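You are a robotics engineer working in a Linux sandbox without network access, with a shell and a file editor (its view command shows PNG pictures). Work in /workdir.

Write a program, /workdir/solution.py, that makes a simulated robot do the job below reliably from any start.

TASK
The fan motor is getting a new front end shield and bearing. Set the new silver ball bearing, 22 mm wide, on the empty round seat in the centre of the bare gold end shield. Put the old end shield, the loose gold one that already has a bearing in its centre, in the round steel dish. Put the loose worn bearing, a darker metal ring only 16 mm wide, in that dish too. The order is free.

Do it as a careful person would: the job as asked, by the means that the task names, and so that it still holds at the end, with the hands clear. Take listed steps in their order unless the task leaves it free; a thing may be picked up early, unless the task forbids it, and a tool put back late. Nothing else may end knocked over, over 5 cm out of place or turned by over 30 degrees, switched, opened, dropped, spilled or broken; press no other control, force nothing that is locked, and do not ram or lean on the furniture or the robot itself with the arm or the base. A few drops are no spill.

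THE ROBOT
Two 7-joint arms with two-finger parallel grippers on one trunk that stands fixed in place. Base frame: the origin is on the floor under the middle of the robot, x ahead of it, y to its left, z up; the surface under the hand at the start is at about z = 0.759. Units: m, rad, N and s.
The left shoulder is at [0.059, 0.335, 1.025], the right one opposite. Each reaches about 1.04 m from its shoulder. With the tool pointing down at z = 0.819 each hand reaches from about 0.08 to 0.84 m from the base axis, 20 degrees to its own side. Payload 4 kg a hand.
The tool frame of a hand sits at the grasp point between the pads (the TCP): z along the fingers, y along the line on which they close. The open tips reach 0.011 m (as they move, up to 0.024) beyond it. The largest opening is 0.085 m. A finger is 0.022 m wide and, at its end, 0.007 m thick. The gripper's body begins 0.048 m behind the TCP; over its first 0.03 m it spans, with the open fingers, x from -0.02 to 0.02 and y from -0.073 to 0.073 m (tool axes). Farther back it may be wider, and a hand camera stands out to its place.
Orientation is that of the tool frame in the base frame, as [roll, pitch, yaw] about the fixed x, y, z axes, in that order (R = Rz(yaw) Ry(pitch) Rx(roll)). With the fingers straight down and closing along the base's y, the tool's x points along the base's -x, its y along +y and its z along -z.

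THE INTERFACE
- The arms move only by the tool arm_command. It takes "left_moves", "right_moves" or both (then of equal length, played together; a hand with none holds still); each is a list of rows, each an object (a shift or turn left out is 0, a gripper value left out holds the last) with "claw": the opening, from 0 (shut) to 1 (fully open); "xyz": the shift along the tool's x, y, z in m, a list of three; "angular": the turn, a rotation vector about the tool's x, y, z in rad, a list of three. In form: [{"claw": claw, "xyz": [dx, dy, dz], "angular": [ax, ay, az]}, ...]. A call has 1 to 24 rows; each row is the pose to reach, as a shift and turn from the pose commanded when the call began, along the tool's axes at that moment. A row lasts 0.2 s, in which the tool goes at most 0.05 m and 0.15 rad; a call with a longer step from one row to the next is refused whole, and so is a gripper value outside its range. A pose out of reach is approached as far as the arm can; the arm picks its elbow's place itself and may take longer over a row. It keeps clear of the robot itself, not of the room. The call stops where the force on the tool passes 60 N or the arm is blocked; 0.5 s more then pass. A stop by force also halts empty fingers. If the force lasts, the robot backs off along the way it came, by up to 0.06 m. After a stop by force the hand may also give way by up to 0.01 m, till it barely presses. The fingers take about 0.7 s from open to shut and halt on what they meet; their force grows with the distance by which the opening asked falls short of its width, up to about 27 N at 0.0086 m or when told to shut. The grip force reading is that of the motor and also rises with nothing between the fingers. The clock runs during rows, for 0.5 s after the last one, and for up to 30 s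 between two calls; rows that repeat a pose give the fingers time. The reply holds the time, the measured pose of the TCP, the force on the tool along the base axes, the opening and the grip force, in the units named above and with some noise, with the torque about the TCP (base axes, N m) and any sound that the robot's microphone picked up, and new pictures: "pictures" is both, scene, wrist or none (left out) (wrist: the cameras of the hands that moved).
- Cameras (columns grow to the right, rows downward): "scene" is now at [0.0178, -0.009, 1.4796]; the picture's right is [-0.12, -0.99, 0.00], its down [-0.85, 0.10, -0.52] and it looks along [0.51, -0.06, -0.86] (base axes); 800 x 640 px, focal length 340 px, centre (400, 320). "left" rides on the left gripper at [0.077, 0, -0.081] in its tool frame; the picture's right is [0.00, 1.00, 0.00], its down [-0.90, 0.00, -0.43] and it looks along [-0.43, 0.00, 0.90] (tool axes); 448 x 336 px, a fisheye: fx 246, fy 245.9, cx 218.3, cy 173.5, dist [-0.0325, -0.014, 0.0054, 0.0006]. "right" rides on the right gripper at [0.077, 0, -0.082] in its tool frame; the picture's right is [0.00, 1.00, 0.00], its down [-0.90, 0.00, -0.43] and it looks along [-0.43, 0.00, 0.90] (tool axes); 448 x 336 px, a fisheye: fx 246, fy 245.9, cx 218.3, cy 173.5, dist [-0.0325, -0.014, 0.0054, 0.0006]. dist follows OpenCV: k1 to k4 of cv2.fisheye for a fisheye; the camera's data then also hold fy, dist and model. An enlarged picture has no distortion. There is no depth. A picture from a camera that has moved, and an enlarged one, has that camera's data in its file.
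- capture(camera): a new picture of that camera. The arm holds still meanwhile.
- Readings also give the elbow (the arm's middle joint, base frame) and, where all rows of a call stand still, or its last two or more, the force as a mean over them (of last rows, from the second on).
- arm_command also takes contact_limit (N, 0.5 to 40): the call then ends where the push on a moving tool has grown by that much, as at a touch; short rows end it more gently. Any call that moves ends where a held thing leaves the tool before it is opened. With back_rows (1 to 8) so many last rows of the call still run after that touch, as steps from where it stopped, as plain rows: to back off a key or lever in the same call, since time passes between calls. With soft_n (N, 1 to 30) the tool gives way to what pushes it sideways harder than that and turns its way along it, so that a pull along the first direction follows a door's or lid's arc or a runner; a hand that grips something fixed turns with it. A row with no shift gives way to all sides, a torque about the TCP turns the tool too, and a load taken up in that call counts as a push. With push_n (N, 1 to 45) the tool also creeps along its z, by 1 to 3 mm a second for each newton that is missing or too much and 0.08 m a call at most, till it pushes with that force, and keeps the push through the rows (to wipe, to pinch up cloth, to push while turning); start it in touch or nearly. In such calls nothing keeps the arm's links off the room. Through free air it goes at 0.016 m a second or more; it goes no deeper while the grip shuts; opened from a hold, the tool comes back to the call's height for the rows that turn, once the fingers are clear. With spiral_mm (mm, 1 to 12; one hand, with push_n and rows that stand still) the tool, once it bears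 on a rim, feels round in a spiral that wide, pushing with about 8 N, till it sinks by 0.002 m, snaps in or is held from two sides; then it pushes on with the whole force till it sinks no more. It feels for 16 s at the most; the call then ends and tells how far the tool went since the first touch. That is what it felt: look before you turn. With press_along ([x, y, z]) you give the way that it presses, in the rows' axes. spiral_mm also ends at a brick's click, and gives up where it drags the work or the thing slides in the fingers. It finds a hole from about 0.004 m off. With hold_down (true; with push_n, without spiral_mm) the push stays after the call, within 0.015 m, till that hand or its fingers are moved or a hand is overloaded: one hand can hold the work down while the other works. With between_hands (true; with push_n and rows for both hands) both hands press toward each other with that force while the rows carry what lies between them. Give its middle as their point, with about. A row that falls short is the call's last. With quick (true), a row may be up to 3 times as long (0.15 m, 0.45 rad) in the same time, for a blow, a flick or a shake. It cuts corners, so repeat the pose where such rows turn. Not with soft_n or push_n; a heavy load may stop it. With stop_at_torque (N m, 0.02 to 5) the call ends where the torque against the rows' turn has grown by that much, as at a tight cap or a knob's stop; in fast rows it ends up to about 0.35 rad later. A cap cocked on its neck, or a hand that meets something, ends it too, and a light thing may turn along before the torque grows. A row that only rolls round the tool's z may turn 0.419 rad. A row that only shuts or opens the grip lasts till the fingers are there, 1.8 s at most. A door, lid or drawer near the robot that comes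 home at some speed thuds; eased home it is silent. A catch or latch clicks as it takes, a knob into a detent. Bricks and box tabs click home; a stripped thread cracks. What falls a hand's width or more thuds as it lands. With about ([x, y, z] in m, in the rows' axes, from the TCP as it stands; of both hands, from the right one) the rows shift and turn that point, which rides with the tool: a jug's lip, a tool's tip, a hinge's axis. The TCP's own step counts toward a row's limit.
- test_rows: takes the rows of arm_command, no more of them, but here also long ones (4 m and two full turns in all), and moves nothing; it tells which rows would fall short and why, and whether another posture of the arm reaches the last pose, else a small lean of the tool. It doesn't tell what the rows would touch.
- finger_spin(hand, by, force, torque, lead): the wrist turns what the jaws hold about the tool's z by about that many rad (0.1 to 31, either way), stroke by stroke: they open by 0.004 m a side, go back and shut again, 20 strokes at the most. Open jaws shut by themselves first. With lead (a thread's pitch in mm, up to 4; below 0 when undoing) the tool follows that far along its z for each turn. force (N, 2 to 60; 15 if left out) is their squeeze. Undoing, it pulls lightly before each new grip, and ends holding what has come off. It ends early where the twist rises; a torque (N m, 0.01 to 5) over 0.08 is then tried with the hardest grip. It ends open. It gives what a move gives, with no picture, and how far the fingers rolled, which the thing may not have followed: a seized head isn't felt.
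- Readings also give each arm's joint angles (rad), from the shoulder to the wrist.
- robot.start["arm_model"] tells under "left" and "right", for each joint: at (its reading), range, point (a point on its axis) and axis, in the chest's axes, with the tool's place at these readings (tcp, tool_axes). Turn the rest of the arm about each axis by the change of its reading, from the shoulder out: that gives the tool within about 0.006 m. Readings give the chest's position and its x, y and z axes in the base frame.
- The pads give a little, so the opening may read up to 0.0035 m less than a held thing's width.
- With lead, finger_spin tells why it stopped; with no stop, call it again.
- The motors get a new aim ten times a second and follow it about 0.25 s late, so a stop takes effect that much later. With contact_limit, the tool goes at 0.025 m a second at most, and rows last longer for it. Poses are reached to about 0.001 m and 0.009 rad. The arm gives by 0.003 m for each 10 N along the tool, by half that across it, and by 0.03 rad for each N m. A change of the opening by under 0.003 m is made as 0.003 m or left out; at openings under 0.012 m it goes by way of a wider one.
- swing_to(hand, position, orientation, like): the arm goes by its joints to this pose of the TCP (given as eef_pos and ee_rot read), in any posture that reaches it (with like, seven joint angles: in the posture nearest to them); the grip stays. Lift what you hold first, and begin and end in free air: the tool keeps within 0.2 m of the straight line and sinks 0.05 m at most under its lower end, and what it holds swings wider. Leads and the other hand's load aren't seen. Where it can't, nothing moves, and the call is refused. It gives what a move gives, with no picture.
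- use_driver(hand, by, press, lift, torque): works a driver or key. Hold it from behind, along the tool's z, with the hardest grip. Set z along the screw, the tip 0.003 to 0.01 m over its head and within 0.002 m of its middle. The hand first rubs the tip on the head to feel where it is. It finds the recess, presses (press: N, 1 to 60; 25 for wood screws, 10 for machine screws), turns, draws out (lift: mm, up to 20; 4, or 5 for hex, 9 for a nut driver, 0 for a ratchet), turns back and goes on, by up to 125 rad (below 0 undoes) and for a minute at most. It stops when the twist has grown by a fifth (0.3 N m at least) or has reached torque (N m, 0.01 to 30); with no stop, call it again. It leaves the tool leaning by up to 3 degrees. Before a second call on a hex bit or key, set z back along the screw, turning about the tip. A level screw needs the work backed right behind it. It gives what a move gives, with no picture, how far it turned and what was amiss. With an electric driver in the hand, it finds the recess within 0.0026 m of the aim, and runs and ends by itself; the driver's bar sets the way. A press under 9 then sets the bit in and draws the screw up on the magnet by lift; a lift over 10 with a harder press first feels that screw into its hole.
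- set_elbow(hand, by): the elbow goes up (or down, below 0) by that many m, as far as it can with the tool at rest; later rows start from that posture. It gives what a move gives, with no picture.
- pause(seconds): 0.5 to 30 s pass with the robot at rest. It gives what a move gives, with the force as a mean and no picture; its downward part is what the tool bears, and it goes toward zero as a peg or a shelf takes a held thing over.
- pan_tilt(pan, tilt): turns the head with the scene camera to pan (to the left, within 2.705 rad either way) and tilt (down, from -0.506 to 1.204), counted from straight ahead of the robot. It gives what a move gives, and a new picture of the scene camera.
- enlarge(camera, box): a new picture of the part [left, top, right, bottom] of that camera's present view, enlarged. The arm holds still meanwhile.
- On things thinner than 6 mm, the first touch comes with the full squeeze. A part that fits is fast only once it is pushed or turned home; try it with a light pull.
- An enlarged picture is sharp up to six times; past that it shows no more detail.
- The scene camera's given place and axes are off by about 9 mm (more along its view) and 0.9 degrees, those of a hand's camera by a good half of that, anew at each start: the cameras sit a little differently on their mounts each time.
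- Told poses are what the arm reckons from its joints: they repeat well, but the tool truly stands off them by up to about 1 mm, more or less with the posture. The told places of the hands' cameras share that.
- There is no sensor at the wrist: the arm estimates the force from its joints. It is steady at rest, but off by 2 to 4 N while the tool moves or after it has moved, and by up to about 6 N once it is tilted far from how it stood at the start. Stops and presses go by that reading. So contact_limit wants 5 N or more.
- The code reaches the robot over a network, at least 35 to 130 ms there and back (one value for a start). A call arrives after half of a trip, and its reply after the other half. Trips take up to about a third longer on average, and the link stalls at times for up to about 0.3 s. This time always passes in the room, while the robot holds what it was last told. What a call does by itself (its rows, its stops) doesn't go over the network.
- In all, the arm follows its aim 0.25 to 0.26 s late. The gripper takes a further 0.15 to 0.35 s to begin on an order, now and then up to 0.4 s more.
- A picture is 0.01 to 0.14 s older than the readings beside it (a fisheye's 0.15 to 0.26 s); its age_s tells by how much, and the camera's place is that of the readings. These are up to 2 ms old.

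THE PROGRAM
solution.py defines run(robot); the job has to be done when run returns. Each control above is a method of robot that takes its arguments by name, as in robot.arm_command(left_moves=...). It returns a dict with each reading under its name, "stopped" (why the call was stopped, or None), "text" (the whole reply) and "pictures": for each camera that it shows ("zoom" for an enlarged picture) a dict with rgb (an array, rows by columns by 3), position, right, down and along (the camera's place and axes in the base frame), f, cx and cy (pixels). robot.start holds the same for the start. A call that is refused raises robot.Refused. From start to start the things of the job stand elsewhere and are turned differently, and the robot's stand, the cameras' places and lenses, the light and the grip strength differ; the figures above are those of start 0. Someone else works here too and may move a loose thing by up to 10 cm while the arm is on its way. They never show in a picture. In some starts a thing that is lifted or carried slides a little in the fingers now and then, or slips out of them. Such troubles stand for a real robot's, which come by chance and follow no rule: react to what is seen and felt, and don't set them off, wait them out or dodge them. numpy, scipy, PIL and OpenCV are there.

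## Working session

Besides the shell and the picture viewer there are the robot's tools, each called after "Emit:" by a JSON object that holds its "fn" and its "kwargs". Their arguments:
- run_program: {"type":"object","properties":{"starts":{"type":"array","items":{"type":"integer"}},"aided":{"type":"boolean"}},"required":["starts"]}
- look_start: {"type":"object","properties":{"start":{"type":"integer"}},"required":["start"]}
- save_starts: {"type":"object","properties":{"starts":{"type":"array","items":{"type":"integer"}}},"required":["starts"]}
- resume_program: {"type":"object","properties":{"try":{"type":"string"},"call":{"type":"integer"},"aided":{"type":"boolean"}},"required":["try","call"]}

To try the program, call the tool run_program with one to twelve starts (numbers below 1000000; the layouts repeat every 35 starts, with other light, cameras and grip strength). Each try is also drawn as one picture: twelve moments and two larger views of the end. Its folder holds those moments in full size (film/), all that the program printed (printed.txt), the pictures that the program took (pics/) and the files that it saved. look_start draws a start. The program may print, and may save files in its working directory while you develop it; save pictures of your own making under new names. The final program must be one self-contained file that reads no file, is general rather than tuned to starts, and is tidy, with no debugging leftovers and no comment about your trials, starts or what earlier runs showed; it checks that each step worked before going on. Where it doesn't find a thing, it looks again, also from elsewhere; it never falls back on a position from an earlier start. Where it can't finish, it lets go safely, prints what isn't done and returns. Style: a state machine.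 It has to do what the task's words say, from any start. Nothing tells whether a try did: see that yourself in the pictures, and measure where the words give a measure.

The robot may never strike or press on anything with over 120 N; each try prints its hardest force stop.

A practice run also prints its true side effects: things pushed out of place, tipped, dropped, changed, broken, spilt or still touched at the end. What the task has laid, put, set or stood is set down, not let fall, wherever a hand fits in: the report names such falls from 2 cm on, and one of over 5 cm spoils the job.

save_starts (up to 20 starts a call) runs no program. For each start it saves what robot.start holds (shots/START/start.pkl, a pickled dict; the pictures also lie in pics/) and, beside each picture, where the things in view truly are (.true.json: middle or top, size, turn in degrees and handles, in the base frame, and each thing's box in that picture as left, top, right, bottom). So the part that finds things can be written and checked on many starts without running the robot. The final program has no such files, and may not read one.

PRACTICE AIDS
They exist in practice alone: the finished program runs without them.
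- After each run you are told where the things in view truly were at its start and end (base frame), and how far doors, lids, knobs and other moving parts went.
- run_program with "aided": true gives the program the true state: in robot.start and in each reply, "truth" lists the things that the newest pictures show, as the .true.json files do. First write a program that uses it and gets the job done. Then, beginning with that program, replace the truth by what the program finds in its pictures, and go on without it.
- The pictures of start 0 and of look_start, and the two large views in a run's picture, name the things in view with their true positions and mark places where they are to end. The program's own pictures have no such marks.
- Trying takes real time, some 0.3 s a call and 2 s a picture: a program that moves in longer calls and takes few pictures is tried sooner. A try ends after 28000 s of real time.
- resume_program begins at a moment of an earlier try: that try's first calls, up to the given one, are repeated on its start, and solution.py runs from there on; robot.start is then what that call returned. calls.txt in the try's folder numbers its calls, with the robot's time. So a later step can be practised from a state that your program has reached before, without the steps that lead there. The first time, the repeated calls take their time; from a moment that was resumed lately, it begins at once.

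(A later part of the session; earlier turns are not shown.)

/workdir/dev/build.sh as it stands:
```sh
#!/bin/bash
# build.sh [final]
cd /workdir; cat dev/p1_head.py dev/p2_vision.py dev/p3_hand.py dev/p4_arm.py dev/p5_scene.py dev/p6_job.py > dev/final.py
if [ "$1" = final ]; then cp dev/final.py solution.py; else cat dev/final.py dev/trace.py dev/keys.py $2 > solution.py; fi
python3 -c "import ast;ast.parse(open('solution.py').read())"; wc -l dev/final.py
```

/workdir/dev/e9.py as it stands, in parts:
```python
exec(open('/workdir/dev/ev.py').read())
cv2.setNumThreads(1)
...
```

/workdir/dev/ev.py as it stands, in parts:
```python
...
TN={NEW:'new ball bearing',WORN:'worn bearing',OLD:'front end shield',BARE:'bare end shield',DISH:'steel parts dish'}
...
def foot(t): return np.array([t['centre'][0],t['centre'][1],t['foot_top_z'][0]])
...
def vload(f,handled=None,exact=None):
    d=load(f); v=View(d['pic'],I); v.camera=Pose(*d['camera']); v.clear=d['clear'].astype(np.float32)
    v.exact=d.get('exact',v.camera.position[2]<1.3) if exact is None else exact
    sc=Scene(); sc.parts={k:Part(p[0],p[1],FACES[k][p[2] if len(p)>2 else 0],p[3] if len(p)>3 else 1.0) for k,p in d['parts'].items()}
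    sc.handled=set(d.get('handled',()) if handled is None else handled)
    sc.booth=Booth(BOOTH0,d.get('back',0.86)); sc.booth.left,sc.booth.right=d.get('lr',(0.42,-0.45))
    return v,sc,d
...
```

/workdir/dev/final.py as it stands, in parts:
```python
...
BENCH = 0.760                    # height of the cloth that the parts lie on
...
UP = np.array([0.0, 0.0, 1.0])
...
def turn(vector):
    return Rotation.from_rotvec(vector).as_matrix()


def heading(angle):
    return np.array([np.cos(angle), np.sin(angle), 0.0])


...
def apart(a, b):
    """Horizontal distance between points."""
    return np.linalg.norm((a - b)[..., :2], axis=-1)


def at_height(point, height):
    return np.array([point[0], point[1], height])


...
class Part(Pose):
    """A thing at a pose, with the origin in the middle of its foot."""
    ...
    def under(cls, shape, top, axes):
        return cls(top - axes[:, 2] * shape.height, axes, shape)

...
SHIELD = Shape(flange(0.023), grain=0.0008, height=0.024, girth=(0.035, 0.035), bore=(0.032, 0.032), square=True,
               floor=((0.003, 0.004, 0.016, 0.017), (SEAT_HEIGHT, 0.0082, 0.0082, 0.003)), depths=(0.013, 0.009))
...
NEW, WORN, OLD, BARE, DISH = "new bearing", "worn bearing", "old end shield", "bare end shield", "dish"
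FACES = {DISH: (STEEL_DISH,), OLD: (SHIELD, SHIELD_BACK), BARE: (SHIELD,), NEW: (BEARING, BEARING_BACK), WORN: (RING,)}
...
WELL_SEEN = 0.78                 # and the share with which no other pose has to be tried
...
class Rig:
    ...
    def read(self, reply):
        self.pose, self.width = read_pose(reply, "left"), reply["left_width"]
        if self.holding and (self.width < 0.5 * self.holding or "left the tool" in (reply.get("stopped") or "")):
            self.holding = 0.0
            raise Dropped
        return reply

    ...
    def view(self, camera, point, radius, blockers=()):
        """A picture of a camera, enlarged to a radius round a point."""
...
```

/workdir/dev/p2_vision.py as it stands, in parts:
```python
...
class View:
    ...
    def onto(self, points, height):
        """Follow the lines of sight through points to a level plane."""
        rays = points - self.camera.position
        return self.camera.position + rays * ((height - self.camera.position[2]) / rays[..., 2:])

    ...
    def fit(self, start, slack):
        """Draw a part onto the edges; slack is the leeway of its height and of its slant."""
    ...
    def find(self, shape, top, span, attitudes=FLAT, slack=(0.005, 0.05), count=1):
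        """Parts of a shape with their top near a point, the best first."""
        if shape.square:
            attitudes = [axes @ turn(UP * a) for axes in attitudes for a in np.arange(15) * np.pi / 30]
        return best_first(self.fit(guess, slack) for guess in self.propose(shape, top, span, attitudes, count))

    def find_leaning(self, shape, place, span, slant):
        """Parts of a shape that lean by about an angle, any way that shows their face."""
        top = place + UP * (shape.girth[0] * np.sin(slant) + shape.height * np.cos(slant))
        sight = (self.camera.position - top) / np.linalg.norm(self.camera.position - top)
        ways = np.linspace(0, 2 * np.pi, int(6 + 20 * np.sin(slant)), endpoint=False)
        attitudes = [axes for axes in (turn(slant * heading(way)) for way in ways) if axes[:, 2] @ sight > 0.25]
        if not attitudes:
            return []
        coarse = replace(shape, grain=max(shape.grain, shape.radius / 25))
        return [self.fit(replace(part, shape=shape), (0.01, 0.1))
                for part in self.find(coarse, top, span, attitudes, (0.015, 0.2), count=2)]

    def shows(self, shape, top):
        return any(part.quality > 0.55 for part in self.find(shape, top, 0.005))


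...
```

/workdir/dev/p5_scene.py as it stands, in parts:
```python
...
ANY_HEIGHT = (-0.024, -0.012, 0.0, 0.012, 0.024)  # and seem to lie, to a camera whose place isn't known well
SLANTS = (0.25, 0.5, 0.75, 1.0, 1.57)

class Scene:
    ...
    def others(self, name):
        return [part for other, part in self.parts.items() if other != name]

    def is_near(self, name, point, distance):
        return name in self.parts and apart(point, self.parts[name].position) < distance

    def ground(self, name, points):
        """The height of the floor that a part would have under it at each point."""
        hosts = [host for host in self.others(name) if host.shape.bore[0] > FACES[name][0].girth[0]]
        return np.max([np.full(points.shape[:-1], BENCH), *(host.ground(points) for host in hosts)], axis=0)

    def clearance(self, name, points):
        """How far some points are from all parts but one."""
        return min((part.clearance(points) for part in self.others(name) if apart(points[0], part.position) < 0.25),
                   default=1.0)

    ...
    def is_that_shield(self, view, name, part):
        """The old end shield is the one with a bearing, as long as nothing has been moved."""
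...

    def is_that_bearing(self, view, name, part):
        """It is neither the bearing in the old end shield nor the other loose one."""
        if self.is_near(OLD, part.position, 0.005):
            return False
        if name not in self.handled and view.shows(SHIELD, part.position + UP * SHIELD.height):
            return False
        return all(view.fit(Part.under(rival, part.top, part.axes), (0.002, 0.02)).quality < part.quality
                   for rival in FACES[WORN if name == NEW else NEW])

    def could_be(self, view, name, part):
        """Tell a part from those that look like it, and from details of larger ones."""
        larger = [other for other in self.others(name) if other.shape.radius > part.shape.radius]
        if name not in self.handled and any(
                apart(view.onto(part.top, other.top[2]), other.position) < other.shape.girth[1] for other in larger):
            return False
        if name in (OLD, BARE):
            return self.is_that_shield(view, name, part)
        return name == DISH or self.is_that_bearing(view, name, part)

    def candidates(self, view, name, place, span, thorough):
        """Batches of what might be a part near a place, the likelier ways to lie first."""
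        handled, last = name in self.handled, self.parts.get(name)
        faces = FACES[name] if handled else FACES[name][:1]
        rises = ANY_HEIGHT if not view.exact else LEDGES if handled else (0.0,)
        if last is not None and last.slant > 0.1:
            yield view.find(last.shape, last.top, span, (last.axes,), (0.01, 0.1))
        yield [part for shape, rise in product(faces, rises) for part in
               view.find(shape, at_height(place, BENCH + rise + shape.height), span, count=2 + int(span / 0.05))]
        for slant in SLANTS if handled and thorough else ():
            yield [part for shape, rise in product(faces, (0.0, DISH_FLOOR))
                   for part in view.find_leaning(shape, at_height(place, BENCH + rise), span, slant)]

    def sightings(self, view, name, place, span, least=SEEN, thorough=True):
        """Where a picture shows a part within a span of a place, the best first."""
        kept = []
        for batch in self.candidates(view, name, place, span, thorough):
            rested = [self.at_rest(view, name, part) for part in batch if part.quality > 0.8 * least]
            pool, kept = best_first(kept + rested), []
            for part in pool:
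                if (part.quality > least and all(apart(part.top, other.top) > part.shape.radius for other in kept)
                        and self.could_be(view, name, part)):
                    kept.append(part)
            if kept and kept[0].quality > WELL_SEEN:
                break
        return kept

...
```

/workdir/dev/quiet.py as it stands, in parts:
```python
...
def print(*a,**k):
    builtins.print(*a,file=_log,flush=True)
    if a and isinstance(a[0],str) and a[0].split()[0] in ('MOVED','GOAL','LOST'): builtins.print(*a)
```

View /workdir/pics/m.png

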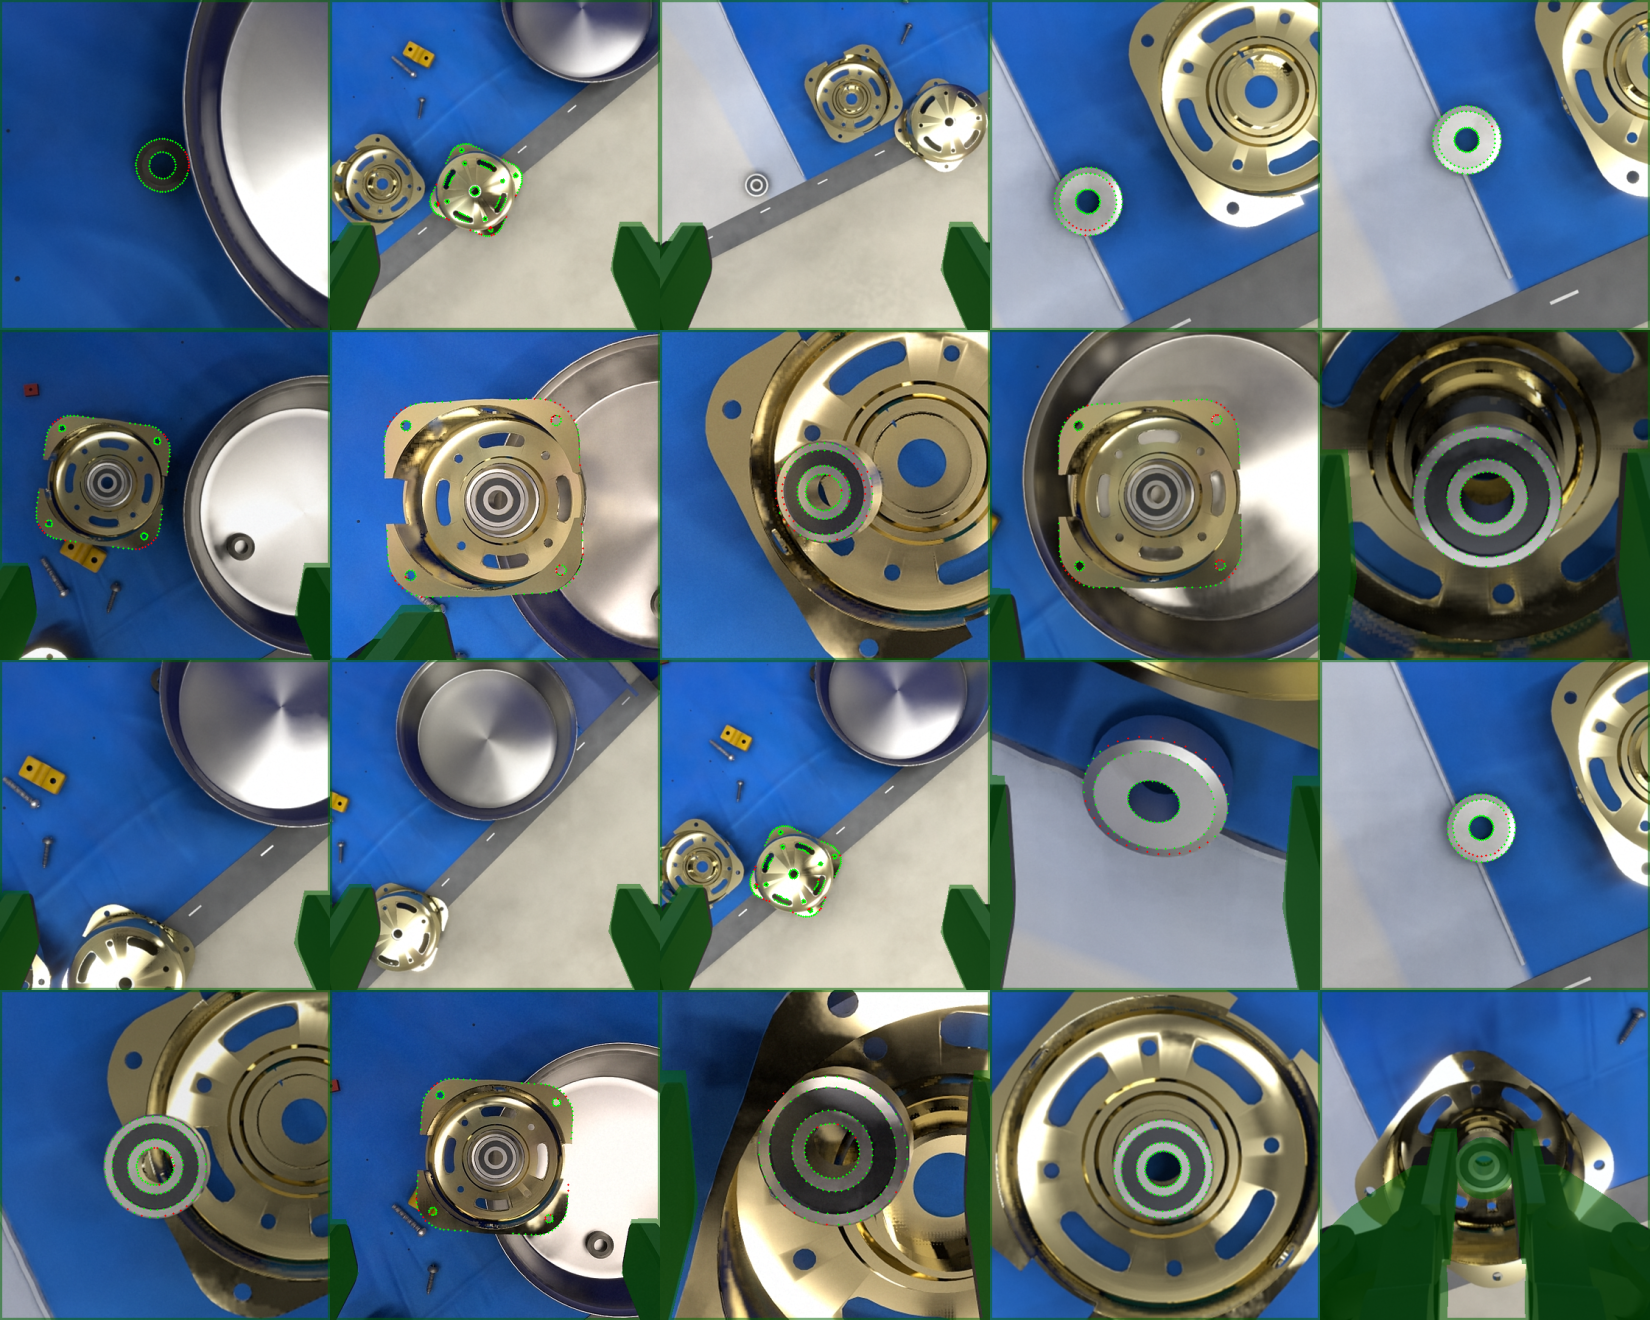

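```bash
cd /workdir; cat > dev/e10.py <<'EOF'
exec(open('/workdir/dev/ev.py').read())
cv2.setNumThreads(1)
ALL=(WORN,OLD,NEW)
for r in sorted(glob.glob('runs/012_*'))[int(sys.argv[1])::2]:
    done=set()
    for f in sorted(glob.glob(r+'/v*.pkl')):
        v,sc,d=vload(f,handled=ALL); T=d['truth']
        if not v.exact or len(T)<5 or v.clear.mean()<0.8: continue
        for host,name in ((BARE,NEW),(BARE,WORN),(DISH,WORN),(DISH,NEW),(OLD,WORN),(OLD,NEW)):
            if TN[host] not in T or TN[name] not in T or host not in sc.parts: continue
            h=foot(T[TN[host]])
            if (host,name) in done or apart(d['point'],h)>0.01 or apart(foot(T[TN[name]]),h)<0.08 or apart(sc.parts[host].position,h)>0.01: continue
            if host==BARE and apart(foot(T[TN[NEW]]),h)<0.05: continue
            done.add((host,name)); keep=sc.parts.pop(name,None)
            t0=time.time(); seen=sc.sightings(v,name,at_height(h,BENCH),0.04,least=0.4)
            if keep is not None: sc.parts[name]=keep
            print(f[9:],host[:4],name[:4],'%.0fs'%(time.time()-t0),' || '.join('q%.2f%s sl%.0f r%.0f z%.3f'%(p.quality,'B'*FACES[name].index(p.shape),np.degrees(p.slant),1000*apart(p.position,h),p.position[2]) for p in seen[:3]),flush=True)
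EOF
(timeout 560 python3 dev/e10.py 0 > /tmp/a.txt 2>&1 & timeout 560 python3 dev/e10.py 1 > /tmp/b.txt 2>&1; wait); cat /tmp/a.txt /tmp/b.txt | sort -k2,3
```

```text
start19/v088.pkl bare new  4s q0.56B sl24 r2 z0.773 || q0.42B sl45 r34 z0.777 || q0.42B sl48 r31 z0.792
start23/v089.pkl bare new  1s q0.81B sl0 r2 z0.808
start24/v114.pkl bare new  4s q0.56B sl30 r1 z0.764
start25/v086.pkl bare new  3s q0.47B sl0 r1 z0.765 || q0.47B sl48 r34 z0.782 || q0.44 sl65 r5 z0.789
start26/v089.pkl bare new  3s q0.57B sl24 r2 z0.774 || q0.44B sl49 r33 z0.790 || q0.41B sl47 r34 z0.779
start29/v133.pkl bare new  3s q0.50B sl29 r4 z0.797 || q0.46 sl70 r7 z0.769 || q0.45B sl46 r33 z0.785
start30/v088.pkl bare new  3s q0.57B sl38 r3 z0.810 || q0.48B sl47 r35 z0.778 || q0.44B sl48 r32 z0.797
start32/v087.pkl bare new  1s q0.82B sl1 r3 z0.809
start34/v085.pkl bare new  1s q0.85B sl1 r2 z0.810
start19/v088.pkl bare worn 3s q0.74 sl0 r1 z0.809 || q0.43 sl73 r19 z0.771
start21/v099.pkl bare worn 3s q0.47 sl62 r2 z0.752
start23/v089.pkl bare worn 3s q0.59 sl67 r6 z0.776 || q0.41 sl0 r3 z0.768
start24/v114.pkl bare worn 2s q0.41 sl75 r19 z0.769 || q0.41 sl57 r4 z0.782
start25/v086.pkl bare worn 0s q0.93 sl0 r1 z0.811
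start26/v089.pkl bare worn 0s q1.00 sl0 r1 z0.811
start28/v088.pkl bare worn 3s q0.52 sl62 r8 z0.787 || q0.44 sl45 r33 z0.788 || q0.41 sl62 r14 z0.779
start29/v133.pkl bare worn 2s q0.43 sl42 r6 z0.772 || q0.43 sl69 r9 z0.764 || q0.42 sl53 r30 z0.793
start30/v088.pkl bare worn 2s q0.60 sl0 r1 z0.819 || q0.46 sl48 r28 z0.764
start32/v087.pkl bare worn 3s q0.56 sl66 r6 z0.765 || q0.46 sl57 r6 z0.798 || q0.43 sl42 r7 z0.773
start34/v085.pkl bare worn 3s q0.49 sl66 r25 z0.768 || q0.48 sl56 r2 z0.786 || q0.46 sl58 r3 z0.756
start19/v024.pkl dish new  3s 
start21/v024.pkl dish new  2s 
start22/v105.pkl dish new  4s 
start23/v024.pkl dish new  3s q0.89 sl88 r7 z0.773
start24/v024.pkl dish new  4s q0.89 sl74 r52 z0.786
start25/v024.pkl dish new  3s 
start26/v024.pkl dish new  3s q0.41B sl56 r51 z0.781
start28/v024.pkl dish new  3s 
start29/v024.pkl dish new  3s q0.86 sl75 r52 z0.786
start30/v024.pkl dish new  3s 
start32/v024.pkl dish new  3s q0.66 sl89 r41 z0.772
start34/v024.pkl dish new  2s q0.89 sl76 r53 z0.788 || q0.87 sl90 r8 z0.773
start19/v024.pkl dish worn 3s q0.50 sl41 r12 z0.768
start21/v024.pkl dish worn 3s q0.82 sl87 r21 z0.770
start23/v024.pkl dish worn 3s q0.91 sl88 r10 z0.783 || q0.44 sl48 r11 z0.760
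start24/v024.pkl dish worn 3s q0.69 sl78 r52 z0.783 || q0.43 sl52 r8 z0.769
start25/v024.pkl dish worn 3s 
start26/v024.pkl dish worn 3s 
start28/v024.pkl dish worn 2s q0.89 sl88 r37 z0.770 || q0.88 sl90 r18 z0.770
start29/v024.pkl dish worn 3s 
start30/v024.pkl dish worn 3s q0.98 sl75 r53 z0.786 || q0.49 sl31 r13 z0.775
start32/v024.pkl dish worn 2s q0.47 sl40 r13 z0.776
start34/v024.pkl dish worn 3s 
start19/v055.pkl old  new  2s q0.96 sl14 r3 z0.758
start21/v055.pkl old  new  3s q0.46B sl49 r32 z0.797 || q0.42B sl55 r17 z0.765
start22/v127.pkl old  new  4s 
start23/v058.pkl old  new  3s q0.78B sl26 r3 z0.762
start24/v059.pkl old  new  4s 
start25/v055.pkl old  new  3s q0.88B sl25 r4 z0.767
start26/v058.pkl old  new  3s 
start28/v055.pkl old  new  1s q0.79 sl17 r2 z0.766
start29/v058.pkl old  new  3s q0.68B sl21 r2 z0.775 || q0.42B sl56 r17 z0.766
start30/v058.pkl old  new  2s q0.90 sl20 r2 z0.765
start32/v055.pkl old  new  3s 
start34/v055.pkl old  new  3s q0.64 sl27 r3 z0.770
start19/v055.pkl old  worn 2s q0.48 sl51 r32 z0.777 || q0.46 sl0 r2 z0.768
start21/v055.pkl old  worn 2s q0.46 sl56 r7 z0.785
start22/v127.pkl old  worn 3s q0.43 sl63 r41 z0.774
start23/v058.pkl old  worn 3s q0.50 sl0 r3 z0.765 || q0.50 sl56 r15 z0.795 || q0.46 sl54 r15 z0.792
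start24/v059.pkl old  worn 3s q0.52 sl59 r15 z0.807
start25/v055.pkl old  worn 3s 
start26/v058.pkl old  worn 3s 
start28/v055.pkl old  worn 3s q0.47 sl0 r2 z0.770
start29/v058.pkl old  worn 2s q0.50 sl56 r14 z0.796 || q0.48 sl42 r3 z0.797
start30/v058.pkl old  worn 2s q0.51 sl56 r14 z0.797 || q0.49 sl35 r5 z0.751
start32/v055.pkl old  worn 2s q0.48 sl33 r4 z0.750 || q0.44 sl67 r41 z0.793 || q0.41 sl62 r19 z0.768
start34/v055.pkl old  worn 2s q0.47 sl74 r20 z0.782
```

```bash
cd /workdir; python3 - <<'EOF'
p='dev/p2_vision.py'; s=open(p).read()
a=s.index("    def find_leaning("); b=s.index("    def shows(self")
s=s[:a]+'''    def faces(self, top, axes):
        """Whether a face at a point is turned far enough toward the camera to be known."""
        sight = self.camera.position - top
        return axes[:, 2] @ sight > 0.45 * np.linalg.norm(sight)

    def find_leaning(self, shape, place, span, slant):
        """Parts of a shape that lean by about an angle, any way that shows their face."""
        top = place + UP * (shape.girth[0] * np.sin(slant) + shape.height * np.cos(slant))
        ways = np.linspace(0, 2 * np.pi, int(6 + 20 * np.sin(slant)), endpoint=False)
        attitudes = [axes for axes in (turn(slant * heading(way)) for way in ways) if self.faces(top, axes)]
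        coarse = replace(shape, grain=max(shape.grain, shape.radius / 25))
        guesses = self.find(coarse, top, span, attitudes, (0.015, 0.2), count=2) if attitudes else []
        parts = [self.fit(replace(guess, shape=shape), (0.01, 0.1)) for guess in guesses]
        return [part for part in parts if self.faces(part.top, part.axes)]

'''+s[b:]
open(p,'w').write(s)
p='dev/p5_scene.py'; s=open(p).read()
s=s.replace("SLANTS = (0.25, 0.5, 0.75, 1.0, 1.57)","SLANTS = (0.25, 0.5, 0.75, 1.0)")
a=s.index("    def is_that_bearing("); b=s.index("    def candidates(self")
s=s[:a]+'''    def is_that_bearing(self, view, name, part):
        """It is neither the bearing in the old end shield nor the other loose one."""
        if OLD in self.parts and self.is_near(OLD, view.onto(part.top, self.parts[OLD].position[2] + 0.007), 0.012):
            return False
        if name not in self.handled and view.shows(SHIELD, part.position + UP * SHIELD.height):
            return False
        return all(view.fit(Part.under(rival, part.top, part.axes), (0.002, 0.02)).quality < part.quality
                   for rival in FACES[WORN if name == NEW else NEW])

    def is_borne(self, name, part):
        """Whether a part lies on the floor, on something small or on another part."""
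        hull = part.hull()
        gap = (hull[:, 2] - self.ground(name, hull)).min()
        return -0.008 < gap and (gap < 0.012 or self.clearance(name, hull) < 0.004)

    def is_detail(self, view, name, part):
        """Whether a part shows within the outline of a larger one."""
        return any(apart(view.onto(part.top, other.top[2]), other.position) < other.shape.girth[1]
                   for other in self.others(name) if other.shape.radius > part.shape.radius)

    def could_be(self, view, name, part):
        """Tell a part from what looks like it."""
        if not self.is_borne(name, part) if name in self.handled else self.is_detail(view, name, part):
            return False
        if name in (OLD, BARE):
            return self.is_that_shield(view, name, part)
        return name == DISH or self.is_that_bearing(view, name, part)

'''+s[b:]
s=s.replace('''        if not self.is_borne(name, part) if name in self.handled else self.is_detail(view, name, part):
            return False
''','''        possible = self.is_borne(name, part) if name in self.handled else not self.is_detail(view, name, part)
        if not possible:
            return False
''')
open(p,'w').write(s)
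EOF
dev/build.sh dev; (timeout 560 python3 dev/e10.py 0 > /tmp/a.txt 2>&1 & timeout 560 python3 dev/e10.py 1 > /tmp/b.txt 2>&1; wait); cat /tmp/a.txt /tmp/b.txt | sort -k2,3 | grep -E 'q0\.[5-9]|q1|Err|line'
```

```text
1212 dev/final.py
start19/v088.pkl bare new  4s q0.56B sl24 r2 z0.773 || q0.42B sl45 r34 z0.777 || q0.42B sl48 r31 z0.792
start23/v089.pkl bare new  4s q0.61B sl17 r1 z0.769 || q0.42B sl45 r32 z0.789 || q0.41B sl48 r33 z0.784
start24/v114.pkl bare new  4s q0.52 sl18 r2 z0.783
start26/v089.pkl bare new  4s q0.57B sl24 r2 z0.774 || q0.44B sl49 r33 z0.790 || q0.41B sl47 r34 z0.779
start30/v088.pkl bare new  4s q0.56B sl25 r2 z0.774 || q0.48B sl47 r35 z0.778 || q0.42B sl48 r33 z0.781
start32/v087.pkl bare new  5s q0.52B sl21 r3 z0.771 || q0.50B sl47 r31 z0.787
start34/v085.pkl bare new  5s q0.62B sl21 r2 z0.771 || q0.47B sl54 r32 z0.797
```

```bash
cd /workdir; (python3 dev/e9.py 0 > /tmp/a.txt 2>&1 & python3 dev/e9.py 1 > /tmp/b.txt 2>&1; wait); cat /tmp/a.txt /tmp/b.txt | grep -v inplace
```

```text
011_start11 42 worn bearing span 0.025 0s: [ 0.665  -0.1687  0.76  ] q0.91 sl0 err [-1.  -0.7  0. ] tilt 180
011_start11 154 old end shield span 0.042 2s: [ 0.5372 -0.0327  0.76  ] q0.91B sl0 err [ 0.2 -0.7 -0. ] tilt 180
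011_start11 170 old end shield span 0.090 26s: NOT SEEN tilt 180
011_start11 230 new bearing span 0.039 0s: [0.5892 0.0986 0.76  ] q0.90B sl0 err [-0.8 -0.4  0. ] tilt 180
011_start11 247 new bearing span 0.026 1s: [0.5995 0.0993 0.76  ] q0.99B sl0 err [-0.5 -0.7  0. ] tilt 180
011_start12 66 old end shield span 0.052 2s: [ 0.7926 -0.077   0.76  ] q0.84 sl0 err [-0.4  0.  -0. ] tilt 0
011_start13 61 old end shield span 0.025 13s: [ 0.6656 -0.1225  0.8022] q0.73 sl0 err [0.6 0.4 0.2] tilt 0
011_start13 168 new bearing span 0.025 0s: [0.5996 0.0508 0.7625] q0.84 sl5 err [ 0.6  1.1 -3.5] tilt 15
011_start18 62 old end shield span 0.025 10s: [ 0.723  -0.1482  0.7794] q0.77 sl9 err [ 0.6 -0.3 -0.3] tilt 10
012_start32 119 new bearing span 0.025 1s: [0.6569 0.0979 0.7679] q1.00 sl3 err [ 1.1  0.9 -0.1] tilt 3
011_start11 142 old end shield span 0.090 27s: NOT SEEN tilt 180
011_start11 157 old end shield span 0.090 27s: NOT SEEN tilt 180
011_start11 173 old end shield span 0.065 2s: [ 0.5373 -0.0326  0.76  ] q0.91B sl0 err [ 0.3 -0.6 -0. ] tilt 180
011_start11 234 new bearing span 0.025 2s: [0.589 0.099 0.76 ] q0.77B sl0 err [-1. -0.  0.] tilt 180
011_start11 256 new bearing span 0.025 0s: [0.5995 0.0997 0.76  ] q0.91B sl0 err [-0.5 -0.3  0. ] tilt 180
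011_start12 247 new bearing span 0.025 0s: [0.6992 0.0619 0.7839] q0.93 sl0 err [-0.8 -0.1 -0.1] tilt 0
011_start13 64 old end shield span 0.025 1s: [ 0.666  -0.1227  0.8017] q0.88 sl1 err [ 0.9  0.3 -0.3] tilt 0
011_start13 172 new bearing span 0.025 1s: [0.5989 0.0496 0.7658] q0.93 sl15 err [ 0.1  0.5 -0.3] tilt 15 || [0.5962 0.0333 0.7692] q0.50B sl7 err [ -2.5 -17.    3.2] tilt 15
012_start32 115 new bearing span 0.025 0s: [0.6573 0.0974 0.7672] q1.00 sl0 err [ 1.3  0.4 -0.8] tilt 3
012_start32 128 new bearing span 0.025 2s: NOT SEEN tilt 3
```

```bash
cd /workdir; python3 - <<'EOF'
p='dev/p5_scene.py'; s=open(p).read()
old=s[s.index("                if (part.quality > least and all("):s.index("            if kept and kept[0].quality > WELL_SEEN")]
new='''                clear = part.quality > least + 0.1 * (part.slant > 0.2)  # a leaning shape fits more things
                fresh = all(apart(part.top, other.top) > part.shape.radius for other in kept)
                if clear and fresh and self.could_be(view, name, part):
                    kept.append(part)
'''
s=s.replace(old,new)
open(p,'w').write(s)
EOF
dev/build.sh dev; cat dev/summ.py; cat dev/keys.py | cut -c1-200
```

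```text
1213 dev/final.py
import sys,glob,re,collections,numpy as np
Q=collections.defaultdict(list); miss=collections.defaultdict(list); E=collections.defaultdict(list)
for f in sorted(sum((glob.glob(a+'/log.txt') for a in sys.argv[1:]),[])):
    st=''; r=f.split('/')[1]; v=''; mis=''
    for l in open(f):
        if l.startswith('=='): st=l.split()[1]
        if l.startswith('   view'): v=l.split()[1]
        if l.startswith('   mount'): mis=l.strip()
        m=re.match(r'   see (\w+)[a-z ]*(\[.*?\])? ?(q[\d.]+)?',l)
        if m and st!='SURVEY':
            if m.group(3):
                z=float(m.group(2).strip('[]').split()[2]); k=(st,m.group(1),'up' if z>0.764 else 'bench'); Q[k].append(float(m.group(3)[1:]))
                e=re.search(r'err \[(.*?)\]',l)
                if e: E[k].append([float(x) for x in e.group(1).split()])
            else: miss[(st,m.group(1))].append(r[4:]+':'+v)
    print(r,mis)
for k in sorted(Q):
    e=np.array(E[k]) if E[k] else np.zeros((1,3))
    print(k,len(Q[k]),'q min %.2f med %.2f'%(min(Q[k]),np.median(Q[k])),'err mean',np.round(e.mean(0),1),'max',np.round(abs(e).max(0),1))
for k in miss: print('MISS',k,miss[k])
_KEYS = {(0.48, 0.254, 1.022): 0, (0.499, 0.216, 1.043): 1, (0.422, 0.182, 1.065): 2, (0.424, 0.176, 1.1): 3, (0.426, 0.173, 1.122): 4, (0.406, 0.215, 1.121): 5, (0.496, 0.221, 1.017): 6, (0.491, 0.23
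```

Emit:
{"fn": "run_program", "kwargs": {"starts": [22,26,32,7], "aided": true}}

```text
start 22: the program ran to its end; ended at 229 s after 126 calls; force stops 0; side effects: none; picture: runs/013_start22/film.png
truly, at the start (base frame, m): steel parts dish middle [0.645, -0.227, 0.781], turned -96.0 degrees; front end shield middle [0.79, 0.051, 0.772], turned -38.0 degrees; dish top [0.645, -0.227, 0.774], turned -96.0 degrees; new ball bearing middle [0.67, 0.141, 0.763], turned -66.0 degrees; bearing seat top [0.645, 0.03, 0.767], turned -90.0 degrees; bare end shield middle [0.645, 0.03, 0.772], turned -90.0 degrees; plain yoke clamp middle [0.718, -0.071, 0.763], turned 22.0 degrees
truly, at the end (base frame, m): worn bearing middle [0.673, -0.254, 0.777], turned -129.0 degrees; steel parts dish middle [0.645, -0.227, 0.781], turned -96.0 degrees; front end shield middle [0.638, -0.219, 0.786], turned -44.0 degrees; dish top [0.645, -0.227, 0.774], turned -96.0 degrees; new ball bearing middle [0.645, 0.03, 0.771], turned -74.0 degrees; bearing seat top [0.645, 0.03, 0.767], turned -89.0 degrees
truly, parts that move: right front guard clip turns from 0 (shut) to 90 (open) degrees: 90 at the start, 90 to 90 on the way, 90 at the end; rotor shaft turns from 0 (shut) to 360 (open) degrees: 0 at the start, 0 to 0 on the way, 0 at the end
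cal:Non gra:wor gra:old gra:new t228 seat off 0.1

start 26: the program ran to its end; ended at 418 s after 241 calls; force stops 0; side effects: none; picture: runs/013_start26/film.png
truly, at the start (base frame, m): steel parts dish middle [0.615, -0.17, 0.781], turned -90.0 degrees; front end shield middle [0.74, 0.051, 0.772], turned -38.0 degrees; dish top [0.615, -0.17, 0.774], turned -90.0 degrees; new ball bearing middle [0.601, 0.134, 0.763], turned 23.0 degrees; bearing seat top [0.589, 0.041, 0.767], turned -110.0 degrees; bare end shield middle [0.589, 0.041, 0.772], turned -110.0 degrees; left front guard clip middle [0.748, 0.242, 0.838], turned to 90.0 degrees (shut 0.0, open 90.0); plain yoke clamp middle [0.668, -0.071, 0.763], turned 22.0 degrees
truly, at the end (base frame, m): worn bearing middle [0.643, -0.196, 0.777], turned -150.0 degrees; steel parts dish middle [0.615, -0.17, 0.781], turned -90.0 degrees; front end shield middle [0.611, -0.16, 0.786], turned -42.0 degrees; dish top [0.615, -0.17, 0.774], turned -90.0 degrees; new ball bearing middle [0.589, 0.041, 0.77], turned -10.0 degrees; bearing seat top [0.589, 0.041, 0.767], turned -110.0 degrees; meter switch middle [0.616, -0.56, 0.782], turned to 0.0 degrees (shut 0.0, open 90.0)
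truly, parts that move: left front guard clip turns from 0 (shut) to 90 (open) degrees: 90 at the start, 90 to 90 on the way, 90 at the end; meter switch turns from 0 (shut) to 90 (open) degrees: 0 at the start, 0 to 0 on the way, 0 at the end; right front guard clip turns from 0 (shut) to 90 (open) degrees: 90 at the start, 90 to 90 on the way, 90 at the end; rotor shaft turns from 0 (shut) to 360 (open) degrees: 0 at the start, 0 to 0 on the way, 0 at the end
Not done: the new bearing isn't seen in its place in the bare end shield: it could not be taken or would not stay.
cal:Non gra:wor gra:old gra:new Dropped(carry#100) gra:new gra:new gra:new gra:new gra:new gra:new gra:new gra:new gra:new t418 seat off 0.8

start 32: the program ran to its end; ended at 230 s after 129 calls; force stops 0; side effects: none; picture: runs/013_start32/film.png
truly, at the start (base frame, m): steel parts dish middle [0.665, -0.12, 0.781], turned -90.0 degrees; front end shield middle [0.79, 0.101, 0.772], turned -38.0 degrees; dish top [0.665, -0.12, 0.774], turned -90.0 degrees; new ball bearing middle [0.681, 0.191, 0.763], turned -11.0 degrees; bearing seat top [0.658, 0.097, 0.767], turned -150.0 degrees; bare end shield middle [0.658, 0.097, 0.772], turned -150.0 degrees
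truly, at the end (base frame, m): worn bearing middle [0.696, -0.142, 0.777], turned -112.0 degrees; steel parts dish middle [0.665, -0.12, 0.781], turned -90.0 degrees; front end shield middle [0.656, -0.113, 0.786], turned -37.0 degrees; dish top [0.665, -0.12, 0.774], turned -90.0 degrees; new ball bearing middle [0.657, 0.098, 0.771], turned -19.0 degrees; bearing seat top [0.657, 0.098, 0.767], turned -150.0 degrees
truly, parts that move: left front guard clip turns from 0 (shut) to 90 (open) degrees: 90 at the start, 90 to 90 on the way, 90 at the end; right front guard clip turns from 0 (shut) to 90 (open) degrees: 90 at the start, 90 to 90 on the way, 90 at the end; rotor shaft turns from 0 (shut) to 360 (open) degrees: 0 at the start, 0 to 0 on the way, 0 at the end
cal:Non gra:wor gra:old gra:new t230 seat off 0.1

start 7: the program ran to its end; ended at 274 s after 130 calls; force stops 0; side effects: none; picture: runs/013_start7/film.png
truly, at the start (base frame, m): worn bearing middle [0.712, 0.208, 0.763], turned -171.0 degrees; steel parts dish middle [0.615, -0.12, 0.781], turned -90.0 degrees; front end shield middle [0.74, 0.101, 0.772], turned -38.0 degrees; dish top [0.615, -0.12, 0.774], turned -90.0 degrees; new ball bearing middle [0.562, 0.184, 0.763], turned -12.0 degrees; bearing seat top [0.572, 0.084, 0.767], turned 30.0 degrees; bare end shield middle [0.572, 0.084, 0.772], turned 30.0 degrees; left front guard clip middle [0.748, 0.292, 0.838], turned to 90.0 degrees (shut 0.0, open 90.0); motor cover middle [0.814, 0.236, 0.865], turned -3.0 degrees; plain yoke clamp middle [0.668, -0.021, 0.763], turned 22.0 degrees; motor cowl middle [0.85, 0.206, 0.815], turned -95.0 degrees; right front guard clip middle [0.854, 0.122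, 0.815], turned to 90.0 degrees (shut 0.0, open 90.0)
truly, at the end (base frame, m): worn bearing middle [0.645, -0.145, 0.777], turned 158.0 degrees; steel parts dish middle [0.615, -0.12, 0.781], turned -90.0 degrees; front end shield middle [0.608, -0.112, 0.786], turned -57.0 degrees; dish top [0.615, -0.12, 0.774], turned -90.0 degrees; new ball bearing middle [0.572, 0.084, 0.771], turned -22.0 degrees; bearing seat top [0.572, 0.084, 0.767], turned 29.0 degrees; meter switch middle [0.616, -0.51, 0.782], turned to 0.0 degrees (shut 0.0, open 90.0); left front guard clip middle [0.748, 0.292, 0.838], turned to 90.0 degrees (shut 0.0, open 90.0)
truly, parts that move: left front guard clip turns from 0 (shut) to 90 (open) degrees: 90 at the start, 90 to 90 on the way, 90 at the end; right front guard clip turns from 0 (shut) to 90 (open) degrees: 90 at the start, 90 to 90 on the way, 90 at the end; meter switch turns from 0 (shut) to 90 (open) degrees: 0 at the start, 0 to 0 on the way, 0 at the end; rotor shaft turns from 0 (shut) to 360 (open) degrees: 0 at the start, 0 to 0 on the way, 0 at the end
cal:Non gra:wor gra:old gra:new t274 seat off 0.0
```

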